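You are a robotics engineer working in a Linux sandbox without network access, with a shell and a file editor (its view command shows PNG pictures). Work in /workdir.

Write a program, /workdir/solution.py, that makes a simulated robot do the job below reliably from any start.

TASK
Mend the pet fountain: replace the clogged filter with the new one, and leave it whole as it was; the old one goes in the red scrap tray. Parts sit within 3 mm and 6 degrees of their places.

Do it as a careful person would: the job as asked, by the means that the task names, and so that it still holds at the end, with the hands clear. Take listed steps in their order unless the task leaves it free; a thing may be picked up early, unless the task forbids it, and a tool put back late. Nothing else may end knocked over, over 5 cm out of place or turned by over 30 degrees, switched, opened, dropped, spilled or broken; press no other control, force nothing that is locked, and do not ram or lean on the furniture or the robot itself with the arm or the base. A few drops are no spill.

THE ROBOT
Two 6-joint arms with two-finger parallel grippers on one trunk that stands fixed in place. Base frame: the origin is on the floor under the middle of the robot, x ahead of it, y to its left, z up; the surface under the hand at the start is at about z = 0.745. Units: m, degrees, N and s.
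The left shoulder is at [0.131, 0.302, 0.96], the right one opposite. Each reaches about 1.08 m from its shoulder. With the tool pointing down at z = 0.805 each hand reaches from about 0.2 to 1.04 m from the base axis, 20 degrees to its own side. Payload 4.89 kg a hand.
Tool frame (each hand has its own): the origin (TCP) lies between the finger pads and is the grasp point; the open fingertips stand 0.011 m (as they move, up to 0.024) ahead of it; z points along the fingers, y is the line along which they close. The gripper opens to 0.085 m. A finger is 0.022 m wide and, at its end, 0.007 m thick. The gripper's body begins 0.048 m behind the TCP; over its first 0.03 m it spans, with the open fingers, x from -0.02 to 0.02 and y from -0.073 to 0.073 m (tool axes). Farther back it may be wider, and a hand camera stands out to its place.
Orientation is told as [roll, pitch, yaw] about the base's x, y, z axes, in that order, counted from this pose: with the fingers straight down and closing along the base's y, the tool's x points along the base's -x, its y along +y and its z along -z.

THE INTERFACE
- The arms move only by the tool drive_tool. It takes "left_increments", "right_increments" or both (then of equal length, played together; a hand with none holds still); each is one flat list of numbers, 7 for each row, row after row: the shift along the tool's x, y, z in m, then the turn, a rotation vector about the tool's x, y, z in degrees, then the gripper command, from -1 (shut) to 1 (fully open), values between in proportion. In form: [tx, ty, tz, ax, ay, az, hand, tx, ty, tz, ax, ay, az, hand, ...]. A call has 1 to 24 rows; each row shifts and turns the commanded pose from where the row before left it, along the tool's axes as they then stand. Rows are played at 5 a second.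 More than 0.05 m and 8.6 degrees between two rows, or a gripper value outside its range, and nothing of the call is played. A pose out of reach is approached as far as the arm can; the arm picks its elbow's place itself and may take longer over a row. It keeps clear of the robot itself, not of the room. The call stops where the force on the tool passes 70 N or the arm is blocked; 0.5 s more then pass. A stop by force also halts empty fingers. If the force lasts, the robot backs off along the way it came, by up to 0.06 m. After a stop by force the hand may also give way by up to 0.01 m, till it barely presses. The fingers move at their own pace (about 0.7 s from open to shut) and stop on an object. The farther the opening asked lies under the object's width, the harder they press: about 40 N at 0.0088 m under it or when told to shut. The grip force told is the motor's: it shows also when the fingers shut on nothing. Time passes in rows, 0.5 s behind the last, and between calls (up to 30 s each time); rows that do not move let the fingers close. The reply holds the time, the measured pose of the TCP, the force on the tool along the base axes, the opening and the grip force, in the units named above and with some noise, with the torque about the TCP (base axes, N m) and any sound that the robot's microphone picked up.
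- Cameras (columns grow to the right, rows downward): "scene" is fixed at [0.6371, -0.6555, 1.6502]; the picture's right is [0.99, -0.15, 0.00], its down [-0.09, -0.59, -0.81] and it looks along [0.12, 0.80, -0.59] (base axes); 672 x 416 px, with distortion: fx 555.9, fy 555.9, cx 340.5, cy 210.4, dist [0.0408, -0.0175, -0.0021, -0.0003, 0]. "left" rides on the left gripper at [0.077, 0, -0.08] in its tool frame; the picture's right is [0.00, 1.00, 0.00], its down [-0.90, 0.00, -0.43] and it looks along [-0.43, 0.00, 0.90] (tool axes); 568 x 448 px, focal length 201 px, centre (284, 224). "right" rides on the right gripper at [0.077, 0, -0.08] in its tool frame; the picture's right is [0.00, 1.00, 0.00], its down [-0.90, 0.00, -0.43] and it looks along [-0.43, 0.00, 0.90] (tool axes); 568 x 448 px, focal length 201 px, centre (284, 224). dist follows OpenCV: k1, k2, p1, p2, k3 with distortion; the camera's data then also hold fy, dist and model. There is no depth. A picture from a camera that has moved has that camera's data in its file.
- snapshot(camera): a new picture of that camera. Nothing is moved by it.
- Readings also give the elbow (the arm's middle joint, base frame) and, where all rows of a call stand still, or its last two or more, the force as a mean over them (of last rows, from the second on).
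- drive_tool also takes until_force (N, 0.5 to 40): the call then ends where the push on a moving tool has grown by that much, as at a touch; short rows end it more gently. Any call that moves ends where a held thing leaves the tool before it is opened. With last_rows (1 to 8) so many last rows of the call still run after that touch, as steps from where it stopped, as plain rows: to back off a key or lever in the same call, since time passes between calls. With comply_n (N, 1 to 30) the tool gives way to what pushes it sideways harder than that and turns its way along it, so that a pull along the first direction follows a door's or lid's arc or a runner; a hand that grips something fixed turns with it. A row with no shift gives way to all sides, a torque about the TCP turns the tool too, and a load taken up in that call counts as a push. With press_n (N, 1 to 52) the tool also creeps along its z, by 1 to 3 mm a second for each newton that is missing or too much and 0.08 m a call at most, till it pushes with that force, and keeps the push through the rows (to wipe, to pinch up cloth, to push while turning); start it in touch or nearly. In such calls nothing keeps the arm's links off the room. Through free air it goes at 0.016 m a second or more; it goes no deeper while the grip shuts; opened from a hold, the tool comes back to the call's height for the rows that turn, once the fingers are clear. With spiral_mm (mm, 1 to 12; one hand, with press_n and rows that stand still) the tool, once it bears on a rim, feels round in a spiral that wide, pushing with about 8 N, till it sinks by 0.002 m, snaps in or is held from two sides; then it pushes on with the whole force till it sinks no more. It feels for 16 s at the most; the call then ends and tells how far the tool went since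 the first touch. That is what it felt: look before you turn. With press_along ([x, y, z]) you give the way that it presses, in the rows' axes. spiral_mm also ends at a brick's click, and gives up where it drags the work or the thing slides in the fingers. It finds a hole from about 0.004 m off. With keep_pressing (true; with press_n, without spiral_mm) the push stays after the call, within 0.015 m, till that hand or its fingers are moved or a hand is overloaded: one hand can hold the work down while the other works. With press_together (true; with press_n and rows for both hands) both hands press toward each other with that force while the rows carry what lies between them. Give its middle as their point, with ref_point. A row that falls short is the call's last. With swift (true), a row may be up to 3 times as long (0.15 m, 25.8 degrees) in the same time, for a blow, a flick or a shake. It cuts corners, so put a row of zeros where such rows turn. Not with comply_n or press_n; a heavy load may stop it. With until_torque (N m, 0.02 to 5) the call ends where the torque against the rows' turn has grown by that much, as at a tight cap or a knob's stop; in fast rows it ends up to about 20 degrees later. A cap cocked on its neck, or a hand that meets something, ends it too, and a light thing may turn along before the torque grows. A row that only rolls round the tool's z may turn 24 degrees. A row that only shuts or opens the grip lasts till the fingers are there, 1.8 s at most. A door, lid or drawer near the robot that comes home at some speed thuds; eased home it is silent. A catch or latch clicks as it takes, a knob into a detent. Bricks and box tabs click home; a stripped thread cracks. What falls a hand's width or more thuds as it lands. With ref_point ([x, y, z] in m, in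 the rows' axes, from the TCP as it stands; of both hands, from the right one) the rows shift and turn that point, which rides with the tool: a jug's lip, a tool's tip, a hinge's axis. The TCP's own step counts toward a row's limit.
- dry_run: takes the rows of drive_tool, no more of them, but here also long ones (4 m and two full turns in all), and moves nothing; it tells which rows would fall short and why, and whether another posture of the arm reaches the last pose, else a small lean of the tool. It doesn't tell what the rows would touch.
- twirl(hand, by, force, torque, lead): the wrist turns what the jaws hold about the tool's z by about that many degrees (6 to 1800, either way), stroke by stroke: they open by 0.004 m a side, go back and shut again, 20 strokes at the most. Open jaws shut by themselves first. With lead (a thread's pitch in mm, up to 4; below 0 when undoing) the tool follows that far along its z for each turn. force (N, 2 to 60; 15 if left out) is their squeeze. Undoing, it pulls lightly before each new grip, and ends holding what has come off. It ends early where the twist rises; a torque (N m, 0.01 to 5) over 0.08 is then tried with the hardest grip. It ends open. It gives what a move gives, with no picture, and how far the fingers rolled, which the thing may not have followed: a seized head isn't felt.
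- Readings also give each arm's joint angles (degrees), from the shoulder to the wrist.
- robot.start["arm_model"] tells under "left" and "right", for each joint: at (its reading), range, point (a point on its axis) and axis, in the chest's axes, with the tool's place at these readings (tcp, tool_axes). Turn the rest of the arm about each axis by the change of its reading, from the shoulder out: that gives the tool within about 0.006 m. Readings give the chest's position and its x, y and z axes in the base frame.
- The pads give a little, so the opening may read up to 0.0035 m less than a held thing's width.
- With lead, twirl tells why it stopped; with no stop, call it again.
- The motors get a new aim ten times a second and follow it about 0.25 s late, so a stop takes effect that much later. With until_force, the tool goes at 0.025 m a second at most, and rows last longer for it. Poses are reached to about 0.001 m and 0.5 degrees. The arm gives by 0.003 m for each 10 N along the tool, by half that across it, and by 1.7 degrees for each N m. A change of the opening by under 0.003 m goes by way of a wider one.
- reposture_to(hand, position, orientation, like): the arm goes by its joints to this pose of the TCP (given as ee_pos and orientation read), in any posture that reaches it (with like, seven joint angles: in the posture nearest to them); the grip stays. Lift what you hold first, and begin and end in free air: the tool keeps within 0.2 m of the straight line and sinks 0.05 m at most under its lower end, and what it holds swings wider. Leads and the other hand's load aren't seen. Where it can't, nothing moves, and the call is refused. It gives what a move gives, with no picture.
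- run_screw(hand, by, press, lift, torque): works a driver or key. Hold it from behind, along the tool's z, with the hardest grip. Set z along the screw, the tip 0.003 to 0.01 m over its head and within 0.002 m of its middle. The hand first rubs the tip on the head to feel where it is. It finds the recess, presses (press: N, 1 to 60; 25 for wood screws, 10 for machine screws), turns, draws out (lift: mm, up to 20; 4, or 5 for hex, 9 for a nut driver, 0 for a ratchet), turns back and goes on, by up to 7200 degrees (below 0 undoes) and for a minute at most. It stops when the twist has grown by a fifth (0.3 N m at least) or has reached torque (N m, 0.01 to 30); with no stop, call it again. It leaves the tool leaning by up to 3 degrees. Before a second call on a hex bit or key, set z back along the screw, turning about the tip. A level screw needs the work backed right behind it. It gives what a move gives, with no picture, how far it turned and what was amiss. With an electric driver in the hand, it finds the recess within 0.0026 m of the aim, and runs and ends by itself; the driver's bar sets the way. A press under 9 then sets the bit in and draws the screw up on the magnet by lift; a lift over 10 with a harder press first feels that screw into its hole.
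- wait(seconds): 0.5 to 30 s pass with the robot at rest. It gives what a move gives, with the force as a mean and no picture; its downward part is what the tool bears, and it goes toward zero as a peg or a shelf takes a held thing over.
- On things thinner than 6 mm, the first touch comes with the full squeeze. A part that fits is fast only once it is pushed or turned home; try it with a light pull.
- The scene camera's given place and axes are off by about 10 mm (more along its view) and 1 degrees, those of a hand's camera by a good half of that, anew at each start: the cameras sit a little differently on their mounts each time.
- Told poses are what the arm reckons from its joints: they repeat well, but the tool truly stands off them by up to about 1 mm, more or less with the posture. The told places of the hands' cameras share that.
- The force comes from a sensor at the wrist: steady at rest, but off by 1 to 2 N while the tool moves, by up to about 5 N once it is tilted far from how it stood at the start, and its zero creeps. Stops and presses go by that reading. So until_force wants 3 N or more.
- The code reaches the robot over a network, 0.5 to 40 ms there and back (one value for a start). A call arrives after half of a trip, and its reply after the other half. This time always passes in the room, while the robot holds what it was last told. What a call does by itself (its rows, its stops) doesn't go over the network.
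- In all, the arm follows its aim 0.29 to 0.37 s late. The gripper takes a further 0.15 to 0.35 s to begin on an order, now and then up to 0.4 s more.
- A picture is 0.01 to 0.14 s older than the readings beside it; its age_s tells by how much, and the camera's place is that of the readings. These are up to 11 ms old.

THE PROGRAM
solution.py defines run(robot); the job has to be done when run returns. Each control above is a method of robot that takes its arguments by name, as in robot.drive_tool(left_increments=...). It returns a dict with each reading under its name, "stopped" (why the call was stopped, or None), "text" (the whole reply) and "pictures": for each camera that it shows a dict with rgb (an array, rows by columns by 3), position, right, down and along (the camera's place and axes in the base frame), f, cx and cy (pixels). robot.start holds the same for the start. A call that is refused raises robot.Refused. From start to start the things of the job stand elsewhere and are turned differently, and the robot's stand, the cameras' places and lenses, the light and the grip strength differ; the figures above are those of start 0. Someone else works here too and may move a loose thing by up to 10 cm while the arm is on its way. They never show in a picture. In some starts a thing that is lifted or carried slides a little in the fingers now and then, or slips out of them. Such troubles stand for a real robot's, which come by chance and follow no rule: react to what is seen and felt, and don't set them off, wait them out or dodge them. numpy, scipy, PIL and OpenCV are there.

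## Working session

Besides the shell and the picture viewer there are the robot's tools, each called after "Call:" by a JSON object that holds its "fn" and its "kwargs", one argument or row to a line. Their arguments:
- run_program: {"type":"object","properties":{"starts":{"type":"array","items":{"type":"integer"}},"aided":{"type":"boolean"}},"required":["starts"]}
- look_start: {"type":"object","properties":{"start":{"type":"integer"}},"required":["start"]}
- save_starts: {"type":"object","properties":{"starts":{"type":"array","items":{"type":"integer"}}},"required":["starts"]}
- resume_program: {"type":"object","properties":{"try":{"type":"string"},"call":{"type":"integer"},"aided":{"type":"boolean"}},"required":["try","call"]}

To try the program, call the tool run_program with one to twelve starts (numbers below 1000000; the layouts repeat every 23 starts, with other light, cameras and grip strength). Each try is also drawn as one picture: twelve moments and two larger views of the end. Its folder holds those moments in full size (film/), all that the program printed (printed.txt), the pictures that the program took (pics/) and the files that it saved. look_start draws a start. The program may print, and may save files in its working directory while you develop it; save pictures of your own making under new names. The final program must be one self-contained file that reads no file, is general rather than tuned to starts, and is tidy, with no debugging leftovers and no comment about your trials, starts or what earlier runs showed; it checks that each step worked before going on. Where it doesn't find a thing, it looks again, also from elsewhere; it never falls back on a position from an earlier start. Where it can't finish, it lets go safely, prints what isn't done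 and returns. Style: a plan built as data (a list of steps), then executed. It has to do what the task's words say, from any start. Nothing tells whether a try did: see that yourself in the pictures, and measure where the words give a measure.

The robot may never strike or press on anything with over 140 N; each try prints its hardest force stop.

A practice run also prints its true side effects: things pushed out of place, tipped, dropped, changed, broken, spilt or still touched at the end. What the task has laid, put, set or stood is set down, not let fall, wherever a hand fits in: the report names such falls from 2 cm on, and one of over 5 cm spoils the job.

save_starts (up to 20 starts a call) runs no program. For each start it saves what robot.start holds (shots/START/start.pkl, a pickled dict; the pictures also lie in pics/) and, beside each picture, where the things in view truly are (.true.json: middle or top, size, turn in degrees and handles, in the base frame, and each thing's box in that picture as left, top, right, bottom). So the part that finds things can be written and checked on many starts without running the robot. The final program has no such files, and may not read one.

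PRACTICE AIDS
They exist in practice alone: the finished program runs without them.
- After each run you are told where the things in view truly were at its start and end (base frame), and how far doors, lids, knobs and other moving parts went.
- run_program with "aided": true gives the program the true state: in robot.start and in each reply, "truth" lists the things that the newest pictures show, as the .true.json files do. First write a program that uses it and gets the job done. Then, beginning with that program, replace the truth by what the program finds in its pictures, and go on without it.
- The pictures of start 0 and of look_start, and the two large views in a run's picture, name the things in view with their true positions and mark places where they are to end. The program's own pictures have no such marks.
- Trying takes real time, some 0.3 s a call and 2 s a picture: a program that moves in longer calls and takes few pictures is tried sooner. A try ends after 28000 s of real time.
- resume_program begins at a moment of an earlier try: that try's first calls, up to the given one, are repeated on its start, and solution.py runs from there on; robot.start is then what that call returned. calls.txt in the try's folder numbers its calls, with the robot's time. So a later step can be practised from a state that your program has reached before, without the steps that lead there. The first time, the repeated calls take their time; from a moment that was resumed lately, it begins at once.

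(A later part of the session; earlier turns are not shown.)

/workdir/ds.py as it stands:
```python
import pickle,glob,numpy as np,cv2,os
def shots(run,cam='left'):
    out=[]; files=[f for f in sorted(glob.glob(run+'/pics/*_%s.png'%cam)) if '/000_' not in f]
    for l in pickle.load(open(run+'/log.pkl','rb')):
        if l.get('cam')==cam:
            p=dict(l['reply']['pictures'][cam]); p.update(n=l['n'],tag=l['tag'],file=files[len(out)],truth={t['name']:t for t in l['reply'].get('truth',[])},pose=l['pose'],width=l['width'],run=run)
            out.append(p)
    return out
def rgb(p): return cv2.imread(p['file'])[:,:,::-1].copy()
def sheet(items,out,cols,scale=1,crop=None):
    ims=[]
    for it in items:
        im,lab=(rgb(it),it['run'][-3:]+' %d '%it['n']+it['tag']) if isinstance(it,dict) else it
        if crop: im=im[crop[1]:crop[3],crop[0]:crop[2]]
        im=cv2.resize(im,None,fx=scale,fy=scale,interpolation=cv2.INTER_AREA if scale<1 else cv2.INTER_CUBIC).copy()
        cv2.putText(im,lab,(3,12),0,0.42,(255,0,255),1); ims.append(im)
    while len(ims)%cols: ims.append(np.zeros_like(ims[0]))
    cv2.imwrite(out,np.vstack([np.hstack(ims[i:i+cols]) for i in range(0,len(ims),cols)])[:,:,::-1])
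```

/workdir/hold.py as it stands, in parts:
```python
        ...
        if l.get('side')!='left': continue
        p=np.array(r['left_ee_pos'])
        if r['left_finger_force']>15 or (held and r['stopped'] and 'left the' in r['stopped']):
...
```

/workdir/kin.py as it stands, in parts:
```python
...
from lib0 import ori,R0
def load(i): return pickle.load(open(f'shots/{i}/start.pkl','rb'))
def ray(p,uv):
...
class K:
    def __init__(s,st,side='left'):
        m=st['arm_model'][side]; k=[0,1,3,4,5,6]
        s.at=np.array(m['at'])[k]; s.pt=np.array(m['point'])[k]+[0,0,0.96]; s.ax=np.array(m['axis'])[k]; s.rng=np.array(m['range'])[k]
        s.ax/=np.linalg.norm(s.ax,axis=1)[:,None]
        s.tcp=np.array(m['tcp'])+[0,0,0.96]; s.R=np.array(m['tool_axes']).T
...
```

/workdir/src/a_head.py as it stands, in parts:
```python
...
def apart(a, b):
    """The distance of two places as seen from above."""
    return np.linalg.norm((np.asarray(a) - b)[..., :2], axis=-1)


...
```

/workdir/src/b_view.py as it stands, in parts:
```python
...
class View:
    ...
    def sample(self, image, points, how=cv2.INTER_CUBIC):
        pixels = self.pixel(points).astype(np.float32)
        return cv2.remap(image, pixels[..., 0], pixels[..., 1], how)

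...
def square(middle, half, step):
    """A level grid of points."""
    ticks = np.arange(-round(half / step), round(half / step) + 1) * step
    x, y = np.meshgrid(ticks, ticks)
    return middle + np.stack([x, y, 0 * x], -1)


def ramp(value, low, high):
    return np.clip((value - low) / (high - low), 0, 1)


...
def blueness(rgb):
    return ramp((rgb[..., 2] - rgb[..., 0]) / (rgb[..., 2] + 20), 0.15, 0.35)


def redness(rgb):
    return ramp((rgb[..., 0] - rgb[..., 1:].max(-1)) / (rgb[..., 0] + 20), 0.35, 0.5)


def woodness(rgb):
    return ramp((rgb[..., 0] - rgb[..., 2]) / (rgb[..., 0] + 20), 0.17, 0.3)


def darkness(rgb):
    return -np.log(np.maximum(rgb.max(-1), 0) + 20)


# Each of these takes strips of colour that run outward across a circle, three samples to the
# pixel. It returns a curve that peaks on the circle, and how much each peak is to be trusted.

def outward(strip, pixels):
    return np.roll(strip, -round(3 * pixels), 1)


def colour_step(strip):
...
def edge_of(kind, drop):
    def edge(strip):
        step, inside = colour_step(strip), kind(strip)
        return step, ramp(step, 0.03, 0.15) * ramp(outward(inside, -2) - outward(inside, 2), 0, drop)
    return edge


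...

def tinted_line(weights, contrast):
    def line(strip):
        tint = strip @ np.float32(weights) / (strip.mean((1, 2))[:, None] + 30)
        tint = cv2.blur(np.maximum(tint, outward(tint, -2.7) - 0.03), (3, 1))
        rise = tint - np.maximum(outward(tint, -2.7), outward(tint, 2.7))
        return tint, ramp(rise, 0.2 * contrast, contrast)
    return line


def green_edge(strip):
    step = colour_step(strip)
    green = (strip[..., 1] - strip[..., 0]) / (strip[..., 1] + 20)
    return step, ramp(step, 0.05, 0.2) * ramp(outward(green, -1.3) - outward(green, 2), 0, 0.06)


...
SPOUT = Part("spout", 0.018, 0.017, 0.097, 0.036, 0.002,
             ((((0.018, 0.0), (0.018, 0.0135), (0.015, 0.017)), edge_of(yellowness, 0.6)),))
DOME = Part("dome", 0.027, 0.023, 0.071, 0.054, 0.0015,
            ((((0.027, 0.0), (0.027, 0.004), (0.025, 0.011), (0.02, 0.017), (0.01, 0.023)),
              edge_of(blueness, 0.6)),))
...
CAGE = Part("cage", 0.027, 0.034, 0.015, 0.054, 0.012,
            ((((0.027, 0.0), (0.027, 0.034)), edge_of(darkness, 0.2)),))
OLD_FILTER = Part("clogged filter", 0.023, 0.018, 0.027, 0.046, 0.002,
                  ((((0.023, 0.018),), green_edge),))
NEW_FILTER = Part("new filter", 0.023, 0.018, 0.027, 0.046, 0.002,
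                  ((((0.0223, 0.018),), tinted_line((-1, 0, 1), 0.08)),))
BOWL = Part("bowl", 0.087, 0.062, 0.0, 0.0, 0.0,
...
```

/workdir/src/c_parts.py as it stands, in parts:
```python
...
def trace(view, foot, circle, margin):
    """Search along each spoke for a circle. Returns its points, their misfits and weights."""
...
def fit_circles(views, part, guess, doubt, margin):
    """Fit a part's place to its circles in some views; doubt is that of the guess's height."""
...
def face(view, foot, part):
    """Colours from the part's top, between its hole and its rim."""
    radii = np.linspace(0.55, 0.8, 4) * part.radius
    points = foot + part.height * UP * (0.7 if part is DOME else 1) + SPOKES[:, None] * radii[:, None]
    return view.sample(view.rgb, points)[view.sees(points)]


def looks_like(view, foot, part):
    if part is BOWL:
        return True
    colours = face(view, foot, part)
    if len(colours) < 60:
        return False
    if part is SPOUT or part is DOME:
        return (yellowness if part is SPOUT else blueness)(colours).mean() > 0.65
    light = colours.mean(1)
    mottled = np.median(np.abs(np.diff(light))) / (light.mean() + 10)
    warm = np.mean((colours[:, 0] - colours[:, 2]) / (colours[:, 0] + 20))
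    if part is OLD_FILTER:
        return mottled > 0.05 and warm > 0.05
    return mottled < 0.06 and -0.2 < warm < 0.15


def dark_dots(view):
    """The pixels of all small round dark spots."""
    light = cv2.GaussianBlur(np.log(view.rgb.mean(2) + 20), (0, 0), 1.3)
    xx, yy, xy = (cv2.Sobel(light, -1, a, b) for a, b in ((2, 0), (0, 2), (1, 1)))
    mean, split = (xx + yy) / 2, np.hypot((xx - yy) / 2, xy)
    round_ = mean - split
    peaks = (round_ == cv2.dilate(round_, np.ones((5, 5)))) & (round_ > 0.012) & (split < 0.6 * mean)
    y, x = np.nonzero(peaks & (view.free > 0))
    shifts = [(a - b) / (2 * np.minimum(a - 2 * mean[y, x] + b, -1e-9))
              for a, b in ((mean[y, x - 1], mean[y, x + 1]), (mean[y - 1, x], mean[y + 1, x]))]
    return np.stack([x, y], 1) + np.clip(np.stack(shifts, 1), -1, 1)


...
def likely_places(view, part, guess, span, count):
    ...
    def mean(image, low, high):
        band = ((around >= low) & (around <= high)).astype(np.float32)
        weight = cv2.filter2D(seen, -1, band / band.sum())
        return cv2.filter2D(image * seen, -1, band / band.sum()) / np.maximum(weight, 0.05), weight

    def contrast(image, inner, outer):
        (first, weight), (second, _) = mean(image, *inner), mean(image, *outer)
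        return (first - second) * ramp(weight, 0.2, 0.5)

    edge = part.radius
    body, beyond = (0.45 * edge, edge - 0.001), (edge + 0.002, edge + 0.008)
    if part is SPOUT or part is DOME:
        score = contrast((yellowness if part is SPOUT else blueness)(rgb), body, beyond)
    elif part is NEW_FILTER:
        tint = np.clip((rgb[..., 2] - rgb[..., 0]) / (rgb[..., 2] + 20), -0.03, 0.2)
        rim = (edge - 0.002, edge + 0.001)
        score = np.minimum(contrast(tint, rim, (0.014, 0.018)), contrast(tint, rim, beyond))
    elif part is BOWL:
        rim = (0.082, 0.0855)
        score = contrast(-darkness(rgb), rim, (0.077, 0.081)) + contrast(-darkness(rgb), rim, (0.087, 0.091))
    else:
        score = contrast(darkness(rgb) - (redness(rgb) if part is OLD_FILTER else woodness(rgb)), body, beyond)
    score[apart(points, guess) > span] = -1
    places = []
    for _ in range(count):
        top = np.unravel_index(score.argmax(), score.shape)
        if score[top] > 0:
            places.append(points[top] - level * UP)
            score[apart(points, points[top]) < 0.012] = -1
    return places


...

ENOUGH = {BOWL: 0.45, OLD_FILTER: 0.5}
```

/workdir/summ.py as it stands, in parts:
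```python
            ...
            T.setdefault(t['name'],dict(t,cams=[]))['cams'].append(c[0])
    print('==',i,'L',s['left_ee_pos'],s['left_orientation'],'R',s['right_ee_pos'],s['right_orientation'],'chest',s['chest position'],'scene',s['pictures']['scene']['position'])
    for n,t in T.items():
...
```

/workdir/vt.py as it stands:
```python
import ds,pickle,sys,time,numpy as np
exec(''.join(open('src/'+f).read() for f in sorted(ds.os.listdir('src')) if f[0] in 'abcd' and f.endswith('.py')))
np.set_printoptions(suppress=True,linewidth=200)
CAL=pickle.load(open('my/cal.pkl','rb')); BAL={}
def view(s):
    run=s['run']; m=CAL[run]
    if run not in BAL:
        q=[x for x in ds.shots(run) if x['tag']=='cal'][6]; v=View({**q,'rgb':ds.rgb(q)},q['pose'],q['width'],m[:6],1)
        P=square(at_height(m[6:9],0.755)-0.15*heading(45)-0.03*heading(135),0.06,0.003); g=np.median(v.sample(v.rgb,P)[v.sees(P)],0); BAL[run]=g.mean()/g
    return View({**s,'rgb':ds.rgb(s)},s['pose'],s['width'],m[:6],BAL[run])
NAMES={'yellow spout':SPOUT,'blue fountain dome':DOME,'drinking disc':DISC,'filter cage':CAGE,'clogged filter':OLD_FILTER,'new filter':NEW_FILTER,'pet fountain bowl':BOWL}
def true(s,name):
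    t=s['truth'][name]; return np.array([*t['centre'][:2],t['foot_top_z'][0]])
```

View /workdir/my/a.png

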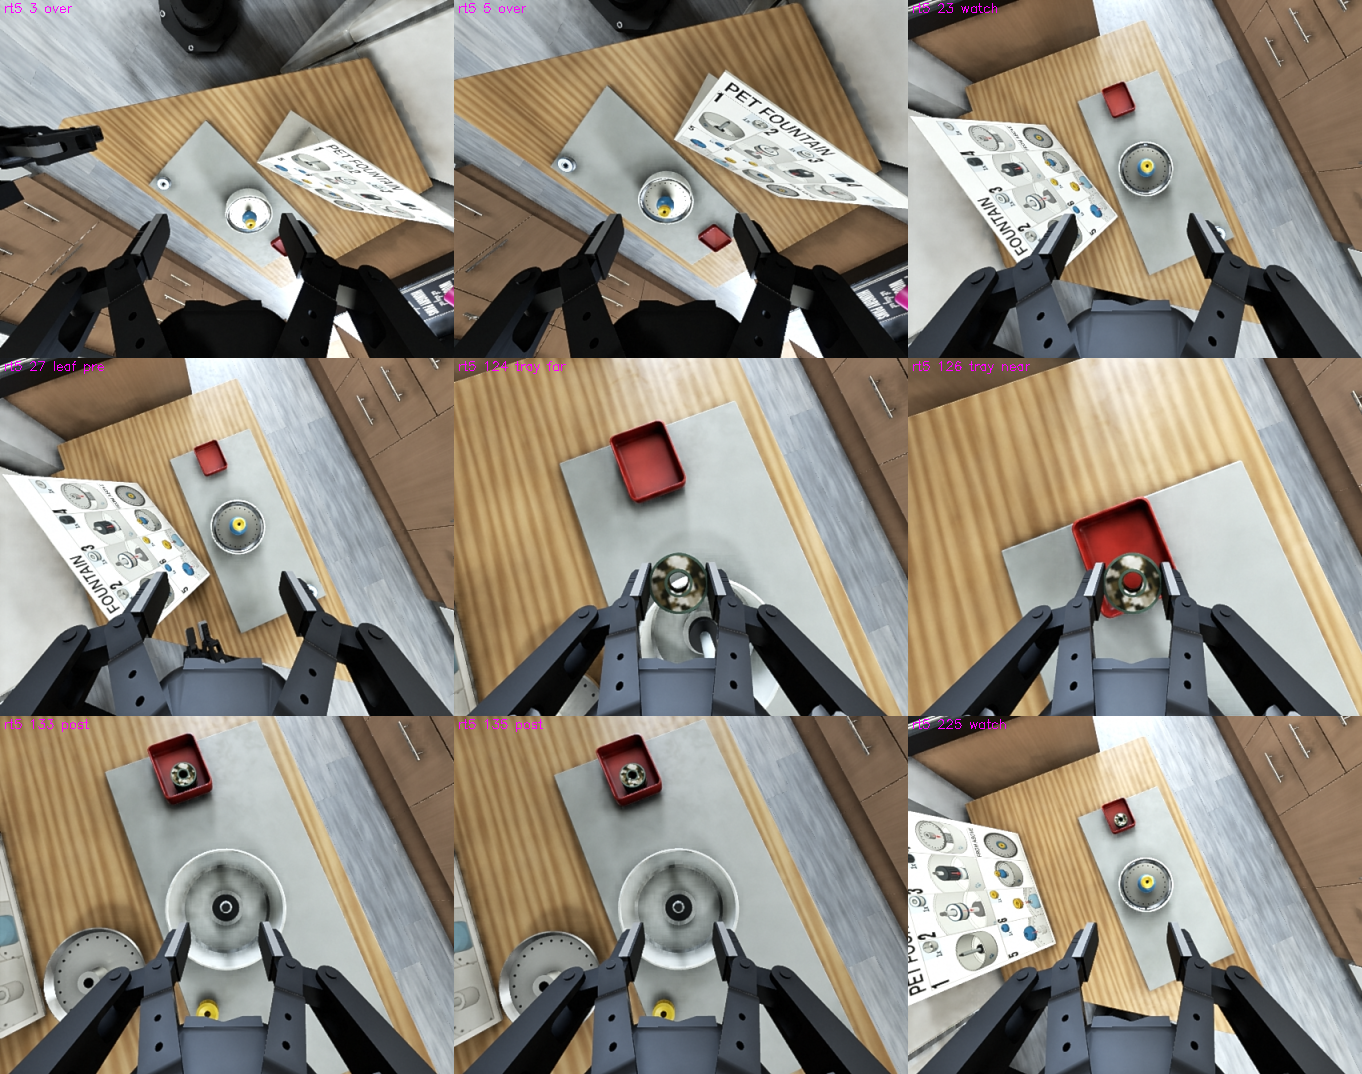

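```bash
cd /workdir && cat > vshow.py <<'EOF'
from vt import *
def crops(name,tags,out,runs=None,half=0.04,step=0.0005,cols=9,h=None):
    ims=[]
    for run in (runs or CAL):
        for s in ds.shots(run):
            if s['tag'] in tags and name in s['truth']:
                v=view(s); p=true(s,name); P=square(p+UP*(NAMES[name].height if h is None else h),half,step)
                ims.append((np.clip(v.sample(v.rgb,P),0,255).astype(np.uint8),run[-1]+' '+s['tag'][-9:]))
    ds.sheet(ims,out,cols)
if __name__=='__main__':
    n='new filter'
    crops(n,[n+' '+k for k in('pick 0.13','pick 0.05','pick 0.00','gripped','lifted','beside','over post','fitted')],'my/a.png',runs=list(CAL)[:7],cols=8)
EOF
python vshow.py
```

```text
(no output)
```

View /workdir/my/a.png

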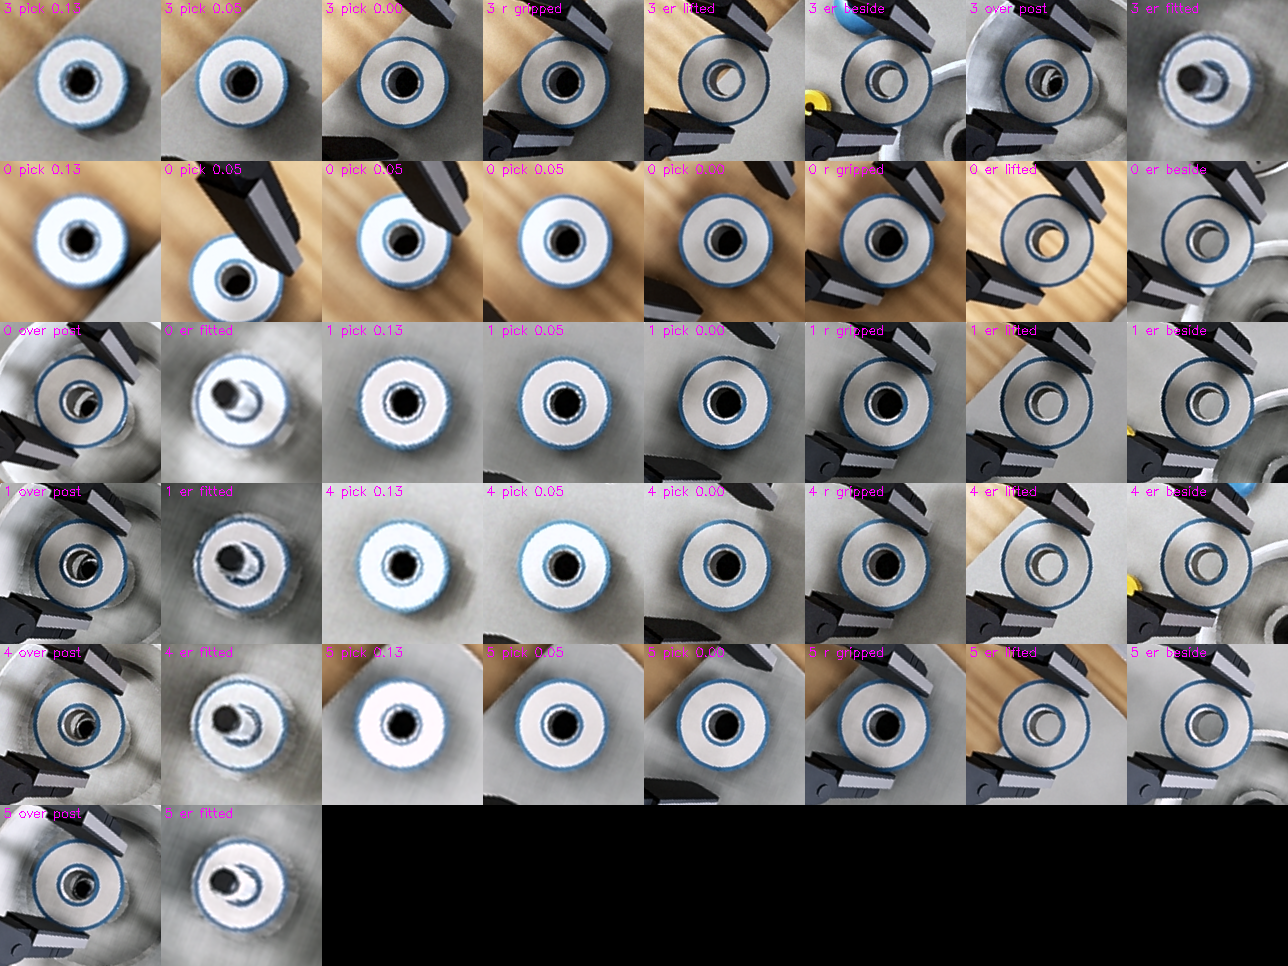

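```bash
cd /workdir && python - <<'EOF'
s=open('src/b_view.py').read()
a=s.index('def tinted_line'); b=s.index('def green_edge')
s=s[:a]+'''def blue_rim(strip):
    step = (outward(strip, -0.7) - outward(strip, 0.7))[..., 0] / (strip.mean((1, 2))[:, None] + 30)
    tint = (strip[..., 2] - strip[..., 0]) / (strip[..., 2] + 20)
    return step, ramp(step, 0.02, 0.1) * ramp(outward(tint, 0.7) - outward(tint, -2), 0.01, 0.06)


'''+s[b:]
s=s.replace("((((0.0223, 0.018),), tinted_line((-1, 0, 1), 0.08)),))","((((0.0212, 0.018),), blue_rim),))")
open('src/b_view.py','w').write(s)
EOF
python vt1.py new; python - <<'EOF'
import sys; sys.path.insert(0,'/workdir')
import os; os.chdir('/workdir')
from vshow import *
n='blue fountain dome'
crops(n,[n+' '+k for k in('pick 0.13','pick 0.05','pick 0.00','gripped','lifted','beside','over post')],'my/a.png',runs=list(CAL)[:5],cols=8,h=0.004)
n='clogged filter'
crops(n,[n+' '+k for k in('pick 0.13','pick 0.05','pick 0.00','gripped','lifted')]+['tray left'],'my/b.png',runs=list(CAL)[:7],cols=8)
EOF
```

```text
new filter           close        n 14 mean [-0.1  0.2 -0.3] sd [0.6 0.6 1. ] q min 1.00 med 1.00 tilt 0.0 t 0.02
new filter           far          n 15 mean [ 0.1  0.2 -0.1] sd [0.5 0.6 1.1] q min 1.00 med 1.00 tilt 0.0 t 0.02
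new filter           far post     n  7 mean [ 0.1  0.1 -0.6] sd [0.5 0.4 0.9] q min 1.00 med 1.00 tilt 0.0 t 0.02
new filter           held         n 21 mean [-0.   0.  -0.3] sd [0.7 0.5 1.1] q min 1.00 med 1.00 tilt 0.0 t 0.02
1
7_start0 141 new filter pick 0.05 filter [-2.6 19.6  1.3] direct 0.1 [0.2 4.1 0.1] True
```

View /workdir/my/a.png

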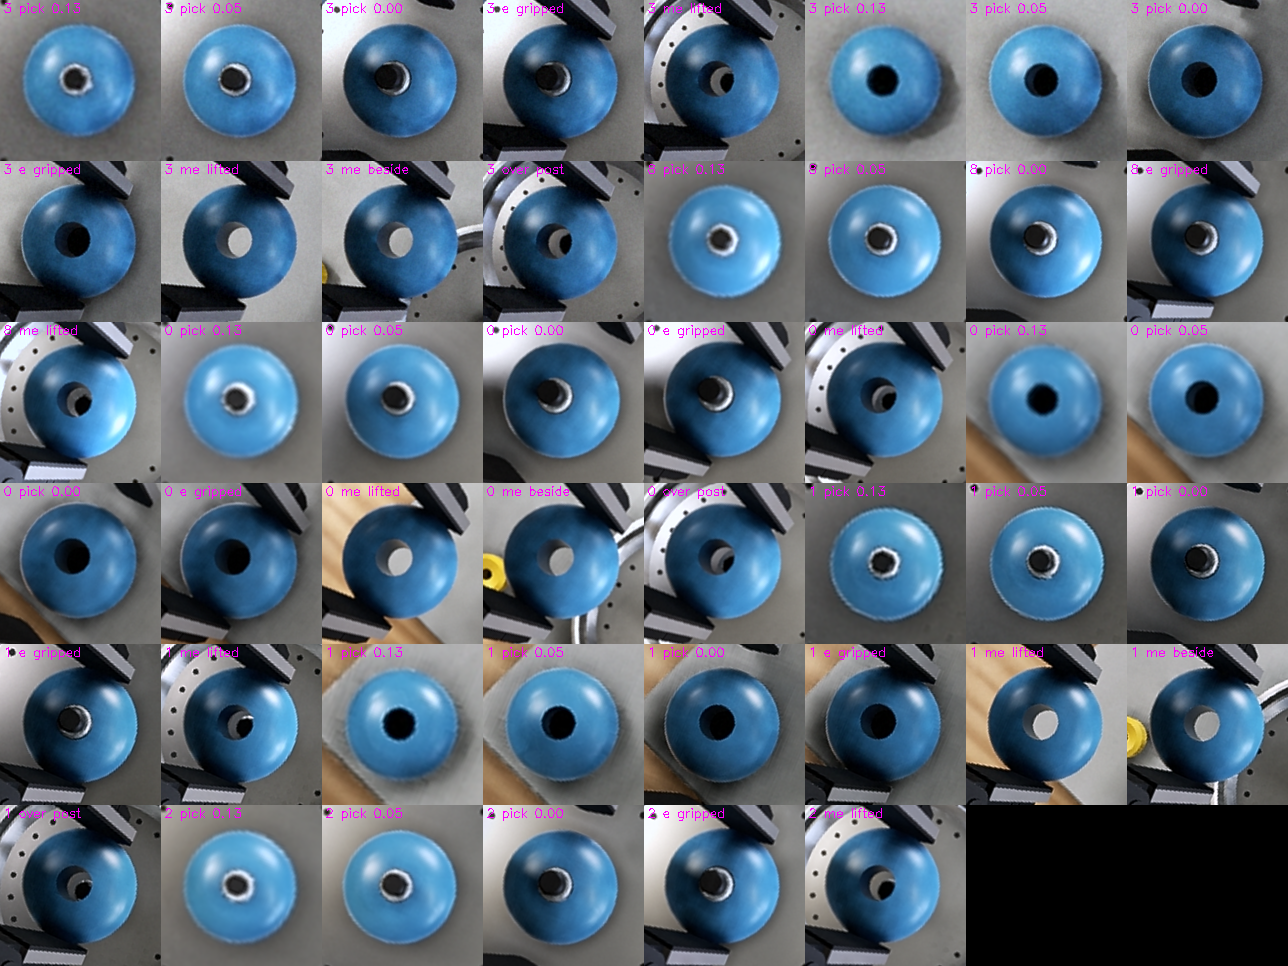

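View /workdir/my/b.png

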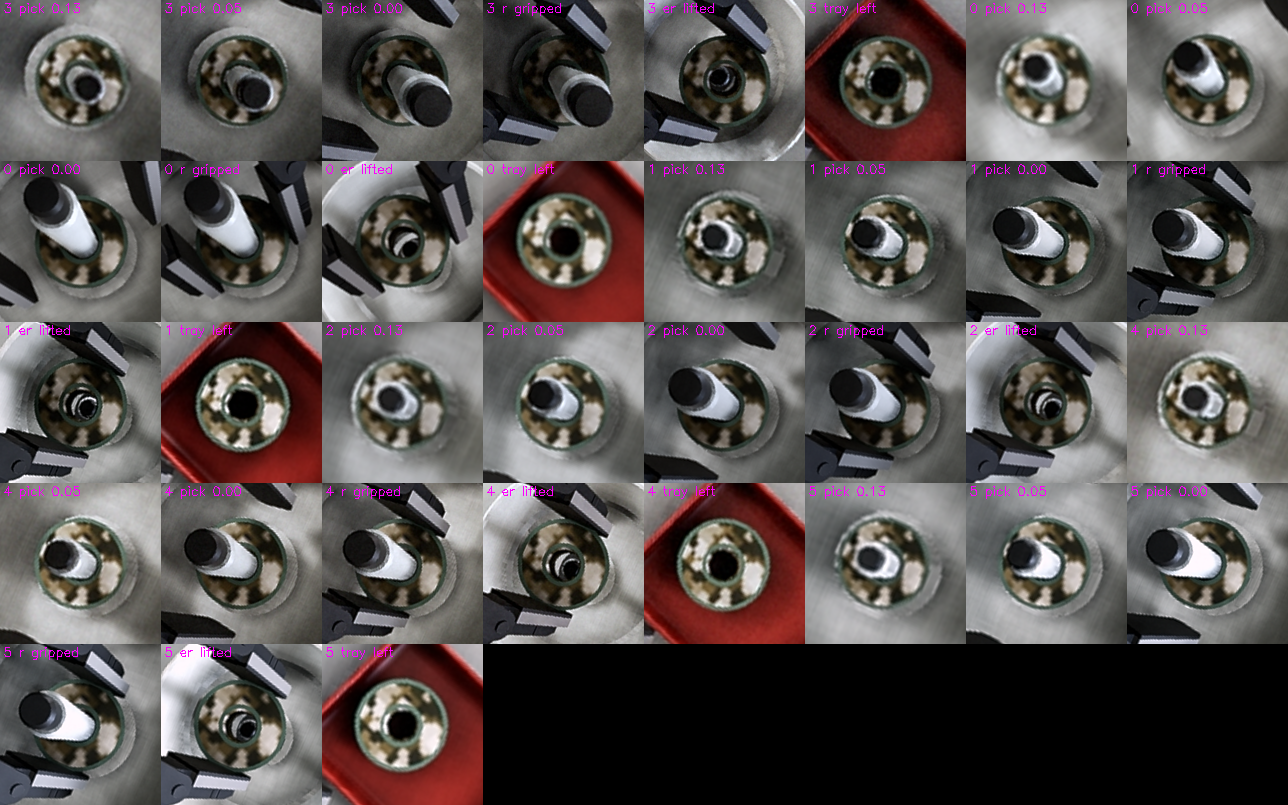

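```bash
cd /workdir && cat > vrad.py <<'EOF'
from vt import *
import collections
for n in ('yellow spout','blue fountain dome','filter cage','clogged filter','new filter'):
    part=NAMES[n]; R=collections.defaultdict(list)
    for run in CAL:
        for s in ds.shots(run):
            if not s['tag'].startswith(n) or n not in s['truth']: continue
            v=view(s); p=true(s,n)
            f=fit_circles([v],part,p,0.0001,0.003)
            if f.quality<0.6: continue
            pts,sp,mis,tr=trace(v,f.place,part.circles[0],0.002)
            R[round(v.eye[2]-p[2],2)].append((np.median(mis[tr>0.3])*1e3,apart(v.eye,p)))
    print(n)
    for k in sorted(R):
        a=np.array(R[k])
        if len(a)>2: print('  ',k,len(a),a[:,0].mean().round(2),a[:,0].std().round(2),a[:,1].mean().round(3))
EOF
python vrad.py
```

```text
yellow spout
   0.13 11 0.11 0.1 0.023
   0.14 45 0.11 0.12 0.022
   0.15 25 0.09 0.09 0.022
   0.18 3 0.28 0.05 0.023
   0.19 15 0.27 0.13 0.022
   0.2 13 0.24 0.16 0.023
   0.27 11 0.36 0.14 0.022
   0.28 5 0.38 0.09 0.024
   0.29 5 0.2 0.15 0.021
blue fountain dome
   0.12 8 0.83 0.08 0.024
   0.14 35 0.77 0.13 0.022
   0.18 3 0.37 0.05 0.025
   0.19 11 0.47 0.13 0.023
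   0.2 8 0.44 0.18 0.023
   0.21 3 0.39 0.12 0.026
   0.22 3 0.36 0.07 0.022
   0.26 3 0.38 0.08 0.027
   0.27 9 0.28 0.16 0.023
   0.28 4 0.19 0.16 0.025
   0.29 5 0.27 0.16 0.023
filter cage
   0.15 9 -0.2 0.22 0.026
clogged filter
   0.13 3 -0.11 0.01 0.017
   0.14 20 0.05 0.19 0.023
   0.15 3 0.22 0.02 0.024
   0.19 7 0.03 0.14 0.022
   0.27 3 0.05 0.13 0.02
new filter
   0.13 6 -0.23 0.04 0.024
   0.14 30 -0.06 0.21 0.023
   0.15 6 0.09 0.03 0.025
   0.19 6 -0.03 0.14 0.028
   0.26 6 -0.06 0.14 0.023
   0.27 6 0.04 0.13 0.023
```

```bash
cd /workdir && python - <<'EOF'
s=open('src/b_view.py').read()
s=s.replace("(((0.027, 0.0), (0.027, 0.004), (0.025, 0.011), (0.02, 0.017), (0.01, 0.023)),","(((0.027, 0.0), (0.027, 0.008), (0.025, 0.013), (0.02, 0.018), (0.01, 0.023)),")
open('src/b_view.py','w').write(s)
s=open('src/c_parts.py').read()
s=s.replace('''    else:
        score = contrast(darkness(rgb) - (redness(rgb) if part is OLD_FILTER else woodness(rgb)), body, beyond)
''','''    elif part is OLD_FILTER:
        dark = darkness(rgb)
        mottle = cv2.GaussianBlur(np.abs(dark - cv2.GaussianBlur(dark, (0, 0), 0.004 / step)), (0, 0), 0.002 / step)
        brown = cv2.blur(ramp((rgb[..., 1] - rgb[..., 2]) / (rgb[..., 1] + 20), 0.03, 0.12), (3, 3))
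        score = contrast(ramp(mottle, 0.03, 0.12) * brown, body, beyond)
    else:
        score = contrast(darkness(rgb) - woodness(rgb), body, beyond)
''')
open('src/c_parts.py','w').write(s)
EOF
python vt1.py
```

```text
blue fountain dome   close        n 13 mean [0.3 0.1 1.6] sd [0.4 0.4 1. ] q min 0.90 med 1.00 tilt 0.0 t 0.01
blue fountain dome   close post   n 20 mean [0.1 0.2 2.2] sd [0.8 0.6 1.1] q min 0.96 med 1.00 tilt 0.0 t 0.01
blue fountain dome   far          n 30 mean [0.4 0.2 0.5] sd [0.6 0.6 0.9] q min 0.83 med 0.99 tilt 0.0 t 0.01
blue fountain dome   far post     n 26 mean [0.3 0.3 1.7] sd [0.8 0.6 2. ] q min 0.90 med 0.99 tilt 0.0 t 0.01
blue fountain dome   held         n 38 mean [0.  0.2 2.3] sd [0.8 0.6 1.1] q min 0.85 med 0.98 tilt 0.0 t 0.01
clogged filter       close post   n 18 mean [-0.1  0.3  0.3] sd [0.8 0.7 0.9] q min 0.65 med 0.79 tilt 0.0 t 0.01
clogged filter       far post     n 16 mean [0.1 0.3 0.2] sd [0.9 0.6 0.9] q min 0.59 med 0.79 tilt 0.0 t 0.01
clogged filter       held         n  8 mean [-0.1  0.3  0.1] sd [0.6 0.7 0.9] q min 0.78 med 0.98 tilt 0.0 t 0.01
clogged filter       tray         n  7 mean [0.1 0.3 2.1] sd [0.7 0.7 1.5] q min 0.90 med 0.99 tilt 0.0 t 0.01
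drinking disc        close        n 18 mean [0.1 0.  0.2] sd [0.7 0.6 0.9] q min 0.94 med 1.00 tilt 1.0 t 0.05
drinking disc        close post   n 20 mean [0.  0.2 0.1] sd [0.7 0.6 1.3] q min 0.94 med 1.00 tilt 1.0 t 0.04
drinking disc        far          n 40 mean [0.2 0.2 0.4] sd [0.7 0.6 1.1] q min 0.95 med 1.00 tilt 0.6 t 0.04
drinking disc        far post     n 26 mean [0.1 0.3 0.1] sd [0.7 0.6 1.1] q min 0.95 med 1.00 tilt 0.5 t 0.04
drinking disc        held         n 42 mean [0.1 0.1 0.4] sd [0.7 0.5 1.2] q min 0.94 med 1.00 tilt 1.8 t 0.04
filter cage          close        n  4 mean [-0.5 -0.4 -1.3] sd [0.4 0.3 0.9] q min 0.79 med 0.83 tilt 0.0 t 0.01
filter cage          far          n  3 mean [ 0.   0.1 -0.5] sd [0.3 0.2 0.6] q min 0.69 med 0.74 tilt 0.0 t 0.01
filter cage          far post     n  1 mean [ 1.   0.4 -1.1] sd [0. 0. 0.] q min 0.64 med 0.64 tilt 0.0 t 0.01
filter cage          held         n  6 mean [-0.2 -0.2 -1. ] sd [0.7 0.4 1.1] q min 0.80 med 0.98 tilt 0.0 t 0.01
new filter           close        n 14 mean [-0.1  0.2 -0.4] sd [0.6 0.6 1. ] q min 1.00 med 1.00 tilt 0.0 t 0.02
new filter           far          n 15 mean [0.2 0.2 0.2] sd [0.5 0.6 1.1] q min 1.00 med 1.00 tilt 0.0 t 0.02
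new filter           far post     n  7 mean [ 0.1  0.1 -0.5] sd [0.5 0.4 1.3] q min 1.00 med 1.00 tilt 0.0 t 0.02
new filter           held         n 21 mean [-0.1  0.  -0.4] sd [0.7 0.5 1.1] q min 1.00 med 1.00 tilt 0.0 t 0.02
pet fountain bowl    beside       n 21 mean [0.6 0.2 0.2] sd [0.9 0.6 0.5] q min 0.66 med 0.88 tilt 0.0 t 0.05
pet fountain bowl    beside disc  n  6 mean [ 0.8 -0.3  0. ] sd [1.  0.6 0.1] q min 0.48 med 0.62 tilt 0.0 t 0.05
pet fountain bowl    fitted       n 21 mean [ 0.2 -0.   0.2] sd [0.8 0.5 0.4] q min 0.52 med 0.96 tilt 0.0 t 0.05
pet fountain bowl    fitted disc  n  6 mean [ 0.2 -0.1  0.1] sd [0.8 0.5 0.4] q min 0.76 med 0.98 tilt 0.0 t 0.05
pet fountain bowl    lifted       n 28 mean [0.1 0.2 0.2] sd [0.7 0.7 0.6] q min 0.72 med 0.98 tilt 0.0 t 0.05
pet fountain bowl    over post    n 21 mean [0.3 0.1 0.1] sd [0.8 0.6 0.5] q min 0.66 med 0.97 tilt 0.0 t 0.05
pet fountain bowl    post         n 14 mean [ 0.2 -0.1  0.2] sd [0.8 0.5 0.4] q min 0.79 med 0.86 tilt 0.0 t 0.05
yellow spout         close        n 12 mean [ 0.  -0.   1.6] sd [0.8 0.5 1. ] q min 0.74 med 0.88 tilt 0.0 t 0.01
yellow spout         close post   n 19 mean [-0.2  0.3  1.2] sd [0.6 0.7 1. ] q min 0.67 med 0.83 tilt 0.0 t 0.01
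yellow spout         far          n 30 mean [0.1 0.1 2. ] sd [0.8 0.6 1.4] q min 0.78 med 0.89 tilt 0.0 t 0.01
yellow spout         far post     n 26 mean [0.1 0.2 2.7] sd [0.7 0.7 0.8] q min 0.66 med 0.85 tilt 0.0 t 0.01
yellow spout         held         n 38 mean [-0.1 -0.1  0.7] sd [0.8 0.7 1.1] q min 0.61 med 0.86 tilt 0.0 t 0.01
6
7_start0 114 clogged filter pick 0.13 filter None direct 0.52 [0.4 0.3 0. ] True
7_start0 141 new filter pick 0.05 filter None direct 0.1 [0.2 4.1 0.1] True
7_start0 193 filter cage pick 0.13 r cage None direct 0.73 [-0.2  0.3  0.5] True
7_start0 211 filter cage fitted r cage None direct 0.51 [ 0.7 -0.2 -0.1] True
7_start6 52 yellow spout gripped  spout None direct 0.55 [-1.  -0.5  0.3] True
7_start6 114 clogged filter pick 0.13 filter None direct 0.21 [-0.7  0.3 -0.4] True
```

```bash
cd /workdir && python - <<'EOF'
from vshow import *
ims=[]
for run in CAL:
    for s in ds.shots(run):
        n=None
        if s['tag'].startswith('filter cage') or (s['tag']=='cage check' and 'filter cage' in s['truth']): n='filter cage'
        if run[-1]=='6' and s['n'] in (50,52,54): n='yellow spout'
        if run[-1]=='6' and s['n'] in (114,): n='clogged filter'
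        if n and n in s['truth']:
            v=view(s); p=true(s,n); P=square(p+UP*NAMES[n].height,0.045,0.0005)
            ims.append((np.clip(v.sample(v.rgb,P),0,255).astype(np.uint8),run[-1]+' %d '%s['n']+s['tag'][-9:]))
ds.sheet(ims,'my/a.png',7)
EOF
```

```text
(no output)
```

View /workdir/my/a.png

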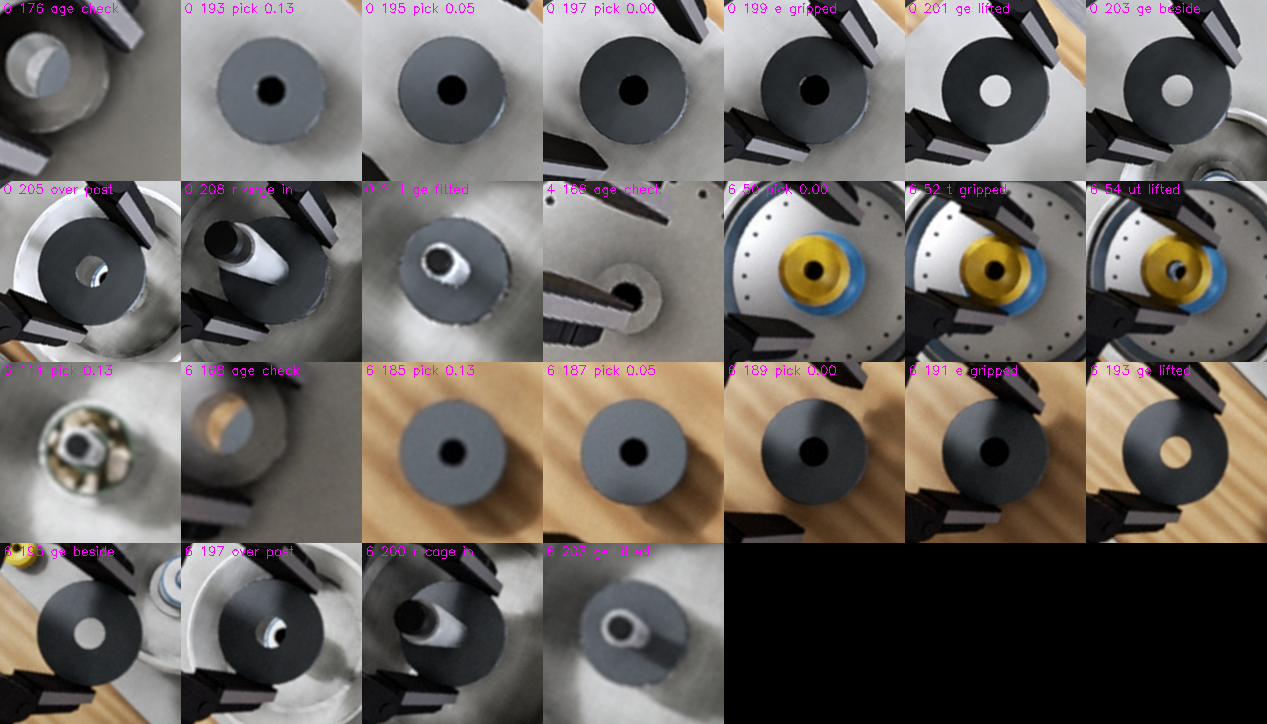

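```bash
cd /workdir && python - <<'EOF'
s=open('src/b_view.py').read()
s=s.replace("(((0.027, 0.0), (0.027, 0.008), (0.025, 0.013), (0.02, 0.018), (0.01, 0.023)),","(((0.027, 0.0), (0.027, 0.0098), (0.024, 0.015), (0.02, 0.019), (0.01, 0.023)),")
s=s.replace('''def darkness(rgb):
    return -np.log(np.maximum(rgb.max(-1), 0) + 20)
''','''def darkness(rgb):
    return -np.log(np.maximum(rgb.max(-1), 0) + 20)


def coolness(rgb):
    return (rgb[..., 2] - rgb[..., 0]) / (np.maximum(rgb[..., 2], 0) + 20)


def slateness(rgb):
    return darkness(rgb) + 3 * np.clip(coolness(rgb), -0.15, 0.15)
''')
s=s.replace("return ramp((rgb[..., 2] - rgb[..., 0]) / (rgb[..., 2] + 20), 0.15, 0.35)","return ramp(coolness(rgb), 0.17, 0.35)")
s=s.replace("    tint = (strip[..., 2] - strip[..., 0]) / (strip[..., 2] + 20)\n    return step, ramp(step, 0.02, 0.1)","    tint = coolness(strip)\n    return step, ramp(step, 0.02, 0.1)")
s=s.replace("edge_of(darkness, 0.2)","edge_of(slateness, 0.3)")
s=s.replace("(((0.018, 0.0), (0.018, 0.0135), (0.015, 0.017))","(((0.0182, 0.0), (0.0182, 0.0135), (0.015, 0.017))")
s=s.replace("ramp(outward(green, -1.3) - outward(green, 2), 0, 0.06)","ramp(outward(green, -1.3) - outward(green, 2), -0.03, 0.05)")
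open('src/b_view.py','w').write(s)
s=open('src/c_parts.py').read()
s=s.replace("score = contrast(darkness(rgb) - woodness(rgb), body, beyond)","score = contrast(slateness(rgb), body, beyond)")
s=s.replace("tint = np.clip((rgb[..., 2] - rgb[..., 0]) / (rgb[..., 2] + 20), -0.03, 0.2)","tint = np.clip(coolness(rgb), -0.03, 0.2)")
open('src/c_parts.py','w').write(s)
EOF
cat > vface.py <<'EOF'
from vt import *
import collections
for n in ('filter cage','clogged filter','new filter'):
    part=NAMES[n]; R=[]
    for run in CAL:
        for s in ds.shots(run):
            if not s['tag'].startswith(n) or n not in s['truth']: continue
            v=view(s); p=true(s,n); c=face(v,p,part)
            if len(c)<60: continue
            light=c.mean(1)
            R.append((np.median(np.abs(np.diff(light)))/(light.mean()+10),np.median(coolness(c)),np.median(light),np.subtract(*np.percentile(light,[75,25]))/(np.median(light)+10)))
    R=np.array(R); print(n,len(R)); print(np.percentile(R,[0,5,50,95,100],axis=0).round(3))
EOF
python vface.py; python vt1.py cage,clogged,spout,dome
```

```text
filter cage 18
[[  0.007   0.076  38.609   0.032]
 [  0.011   0.077  38.924   0.046]
 [  0.031   0.097  48.261   0.294]
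 [  0.05    0.108 108.717   0.488]
 [  0.053   0.109 111.052   0.55 ]]
clogged filter 44
[[  0.141  -0.373  21.373   0.68 ]
 [  0.154  -0.309  27.915   1.07 ]
 [  0.189  -0.23   50.204   1.433]
 [  0.28   -0.165  96.855   1.966]
 [  0.313  -0.155 125.226   2.105]]
new filter 65
[[  0.002  -0.068 104.193   0.002]
 [  0.005  -0.053 127.106   0.011]
 [  0.023  -0.018 180.775   0.142]
 [  0.05    0.047 253.008   0.44 ]
 [  0.058   0.056 254.878   0.796]]
blue fountain dome   close        n 13 mean [0.3 0.1 0. ] sd [0.4 0.4 1.1] q min 0.90 med 1.00 tilt 0.0 t 0.01
blue fountain dome   close post   n 20 mean [0.1 0.2 0.6] sd [0.8 0.7 1.1] q min 0.96 med 1.00 tilt 0.0 t 0.01
blue fountain dome   far          n 30 mean [ 0.3  0.1 -0.6] sd [0.6 0.6 1.2] q min 0.90 med 0.98 tilt 0.0 t 0.01
blue fountain dome   far post     n 26 mean [0.2 0.3 1. ] sd [0.8 0.6 2. ] q min 0.82 med 1.00 tilt 0.0 t 0.01
blue fountain dome   held         n 38 mean [0.  0.2 0.7] sd [0.8 0.6 1.1] q min 0.82 med 0.98 tilt 0.0 t 0.01
clogged filter       close post   n 18 mean [-0.1  0.3  0.3] sd [0.8 0.7 1. ] q min 0.70 med 0.82 tilt 0.0 t 0.01
clogged filter       far post     n 17 mean [0.  0.3 0.3] sd [0.9 0.6 1.3] q min 0.73 med 0.86 tilt 0.0 t 0.01
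clogged filter       held         n  8 mean [-0.1  0.3  0.1] sd [0.6 0.7 0.9] q min 0.78 med 0.99 tilt 0.0 t 0.01
clogged filter       tray         n  7 mean [0.1 0.3 2.1] sd [0.7 0.7 1.5] q min 0.90 med 0.99 tilt 0.0 t 0.01
filter cage          close        n  4 mean [-0.5 -0.4 -1.5] sd [0.5 0.3 1.2] q min 0.84 med 0.88 tilt 0.0 t 0.01
filter cage          far          n  4 mean [-0.2  0.  -0.8] sd [0.1 0.2 1.4] q min 0.92 med 0.95 tilt 0.0 t 0.01
filter cage          far post     n  2 mean [1.  0.2 0.3] sd [0.1 0.3 0.8] q min 0.67 med 0.73 tilt 0.0 t 0.01
filter cage          held         n  6 mean [-0.2 -0.2 -1. ] sd [0.7 0.4 1.1] q min 0.90 med 0.99 tilt 0.0 t 0.02
yellow spout         close        n 12 mean [-0.1 -0.1  0.7] sd [0.8 0.5 0.7] q min 0.75 med 0.89 tilt 0.0 t 0.01
yellow spout         close post   n 19 mean [-0.4  0.2  0.2] sd [0.6 0.8 1.1] q min 0.71 med 0.83 tilt 0.0 t 0.01
yellow spout         far          n 30 mean [-0.1 -0.   0.7] sd [0.8 0.6 0.9] q min 0.81 med 0.89 tilt 0.0 t 0.01
yellow spout         far post     n 26 mean [-0.1  0.1  1.4] sd [0.7 0.7 0.8] q min 0.68 med 0.83 tilt 0.0 t 0.01
yellow spout         held         n 38 mean [-0.3 -0.1 -0.3] sd [0.8 0.7 1.2] q min 0.61 med 0.86 tilt 0.0 t 0.01
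2
7_start6 52 yellow spout gripped  spout None direct 0.52 [-1.3 -0.6 -0.9] True
7_start6 114 clogged filter pick 0.13 filter None direct 0.46 [-0.4  0.  -1.2] True
```

```bash
cd /workdir && python - <<'EOF'
s=open('src/c_parts.py').read()
a=s.index("    warm = np.mean("); b=s.index("def dark_dots")
s=s[:a]+'''    cool = np.median(coolness(colours))
    if part is OLD_FILTER:
        return mottled > 0.09 and cool < -0.07
    return mottled < 0.09 and (0.04 < cool < 0.2 if part is CAGE else abs(cool) < 0.13)


'''+s[b:]
s=s.replace("ENOUGH = {BOWL: 0.45, OLD_FILTER: 0.5}","ENOUGH = {BOWL: 0.45, OLD_FILTER: 0.45, SPOUT: 0.45}")
open('src/c_parts.py','w').write(s)
import pickle,numpy as np
np.set_printoptions(suppress=True,linewidth=200,precision=3)
st=pickle.load(open('shots/3/start.pkl','rb'))
for side in('left','right'):
    m=st['arm_model'][side]
    for k in m: print(side,k,np.array(m[k]).round(3).tolist())
for i in range(23):
    st=pickle.load(open(f'shots/{i}/start.pkl','rb')); print(i,st['left_ee_pos'],st['left_orientation'],st['right_ee_pos'],st['right_orientation'])
EOF
cat leafs.py | cut -c1-900; grep -n "^ *[0-9]* *[0-9.]* r " runs/017_start4/printed.txt | cut -c1-330 | tail -16
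```

```text
left at [-6.61, -30.19, 0.0, 118.45, 88.2, 90.01, -6.45]
left range [[-170.0, 170.0], [-95.0, 112.0], [0.0, 0.0], [2.0, 164.0], [-66.0, 273.0], [-170.0, 170.0], [-175.0, 175.0]]
left point [[0.06, 0.42, 0.0], [0.076, 0.283, 0.0], [0.076, 0.283, 0.0], [-0.152, 0.388, 0.367], [0.238, 0.434, 0.379], [0.252, 0.307, 0.379], [0.352, 0.319, 0.279]]
left axis [[0.0, 0.0, -1.0], [-0.115, 0.993, 0.0], [0.0, 0.0, 0.0], [-0.115, 0.993, 0.0], [0.115, -0.993, 0.0], [0.993, 0.115, -0.001], [0.001, -0.0, 1.0]]
L={0:(0.591,0.775,55),1:(0.702,0.493,30),2:(0.738,0.449,45),3:(0.684,0.5,51),4:(0.706,0.488,27),5:(0.72,0.49,61),6:(0.714,0.507,61),7:(0.732,0.486,54),8:(0.808,0.43,46),9:(0.703,0.497,29),10:(0.69,0.455,45),11:(0.72,0.457,44),12:(0.754,0.528,35),13:(0.761,0.534,33),14:(0.741,0.442,48),15:(0.75,0.509,41),17:(0.68,0.468,57),18:(0.692,0.452,49),19:(0.671,0.566,34),20:(0.684,0.434,41),22:(0.662,0.454,53)}
26: 38   44.6 r  [0.4893, 0.4654, 0.8816] err [-0.7  0.6 -0.2] [ 0.2 -0.2  0.2] F [-0.5, 0.0, 0.1] w 0.0505 0.1 
27: 40   47.5 r  [0.4494, 0.0505, 0.9708] err [-0.6  0.5  0.8] [ 0.1 -0.4 -0. ] F [-0.2, 0.0, -0.1] w 0.0505 0.1 
28: 41   50.0 r  [0.4496, -0.2994, 1.0514] err [-0.4  0.6  1.4] [ 0.  -0.1  0. ] F [-0.4, 0.4, -0.2] w 0.0505 0.1 
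107:177  170.7 r  [0.4802, -0.0996, 1.0001] err [0.2 0.4 0.1] [-0.3 -0.  -0.1] F [-0.2, -0.1, 0.3] w 0.0505 0.0 
108:178  173.0 r  [0.4499, 0.0508, 0.9702] err [-0.1  0.8  0.2] [-0.4  0.  -0.2] F [0.0, 0.2, 0.5] w 0.0505 0.1 
109:179  175.9 r  [0.4806, 0.4461, 0.9118] err [-0.2  0.2  0. ] [-0.1  0.3  0. ] F [-0.8, -0.3, 0.8] w 0.0505 0.0 
110:181  177.0 r  [0.4806, 0.4761, 0.8824] err [-0.2  0.2  0.6] [0.  0.1 0. ] F [-0.9, -0.1, 0.3] w 0.0505 0.1 
111:183  178.7 r  [0.5363, 0.5009, 0.8544] err [-2.1 -2.7  1.3] [0.  0.2 0.1] F [-0.9, 0.0, 0.1] w 0.0505 0.1  !right hand out of reach, approached as far as the arm can: row 5 (row 5: joint 3 at its end (1 is at the shoulder); short by 0.004 m and 0.0 degrees)
112:185  180.5 r  grip 0.0000 [0.5365, 0.5018, 0.8572] err [-1.3 -1.   3.7] [ 1.5  0.8 -0.4] F [-0.6, -1.2, 5.2] w 0.004 41.7 
113:186  181.9 r slide [0.5328, 0.4599, 0.8564] err [-1.9 -0.7  3.3] [1.9 0.8 0.4] F [-1.4, 2.8, 5.1] w 0.004 41.6 
114:187  183.4 r slide [0.5301, 0.4193, 0.8562] err [-2.4  0.2  3.1] [2.  0.7 0.6] F [-2.1, 2.8, 4.1] w 0.004 41.2 
115:188  184.9 r slide [0.5294, 0.3785, 0.8564] err [-2.4 -0.2  3.3] [2.3 0.8 0.8] F [-1.9, 3.0, 5.7] w 0.004 41.7 
116:190  187.6 r  grip 0.0500 [0.5294, 0.3782, 0.8573] err [-2.4 -0.5  4.2] [3.4 1.3 0.3] F [-0.9, 0.2, 0.1] w 0.0495 0.1  !right hand out of reach, approached as far as the arm can: row 1 (row 1: the arm can't take that pose from this posture; short by 0.0 m and 4.0 degree
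117:191  189.0 r  [0.4679, 0.365, 0.8838] err [-0.8 -4.1  2. ] [3.5 1.2 0.4] F [-0.8, -0.3, 0.4] w 0.0495 0.0 
119:193  189.9 r  [0.4691, 0.341, 0.8907] err [ 19.1 291.  -79.3] [ 16.3 -59.3  -6.4] F [-1.4, 0.2, 0.4] w 0.0495 0.2  !right hand out of reach, approached as far as the arm can: row 1 (row 1: joint 6 at its end (1 is at the shoulder); short by 0.011 m and 3.0 degrees)
121:194  194.0 r  [0.4528, -0.2996, 1.0505] err [2.8 0.4 0.5] [0.1 0.1 0.3] F [-0.2, -0.1, -0.5] w 0.0495 0.0 Traceback (most recent call last):
  File "<stdin>", line 17, in <module>
numpy._core._exceptions._UFuncOutputCastingError: Cannot cast ufunc 'multiply' output from dtype('float64') to dtype('bool') with casting rule 'same_kind'
```

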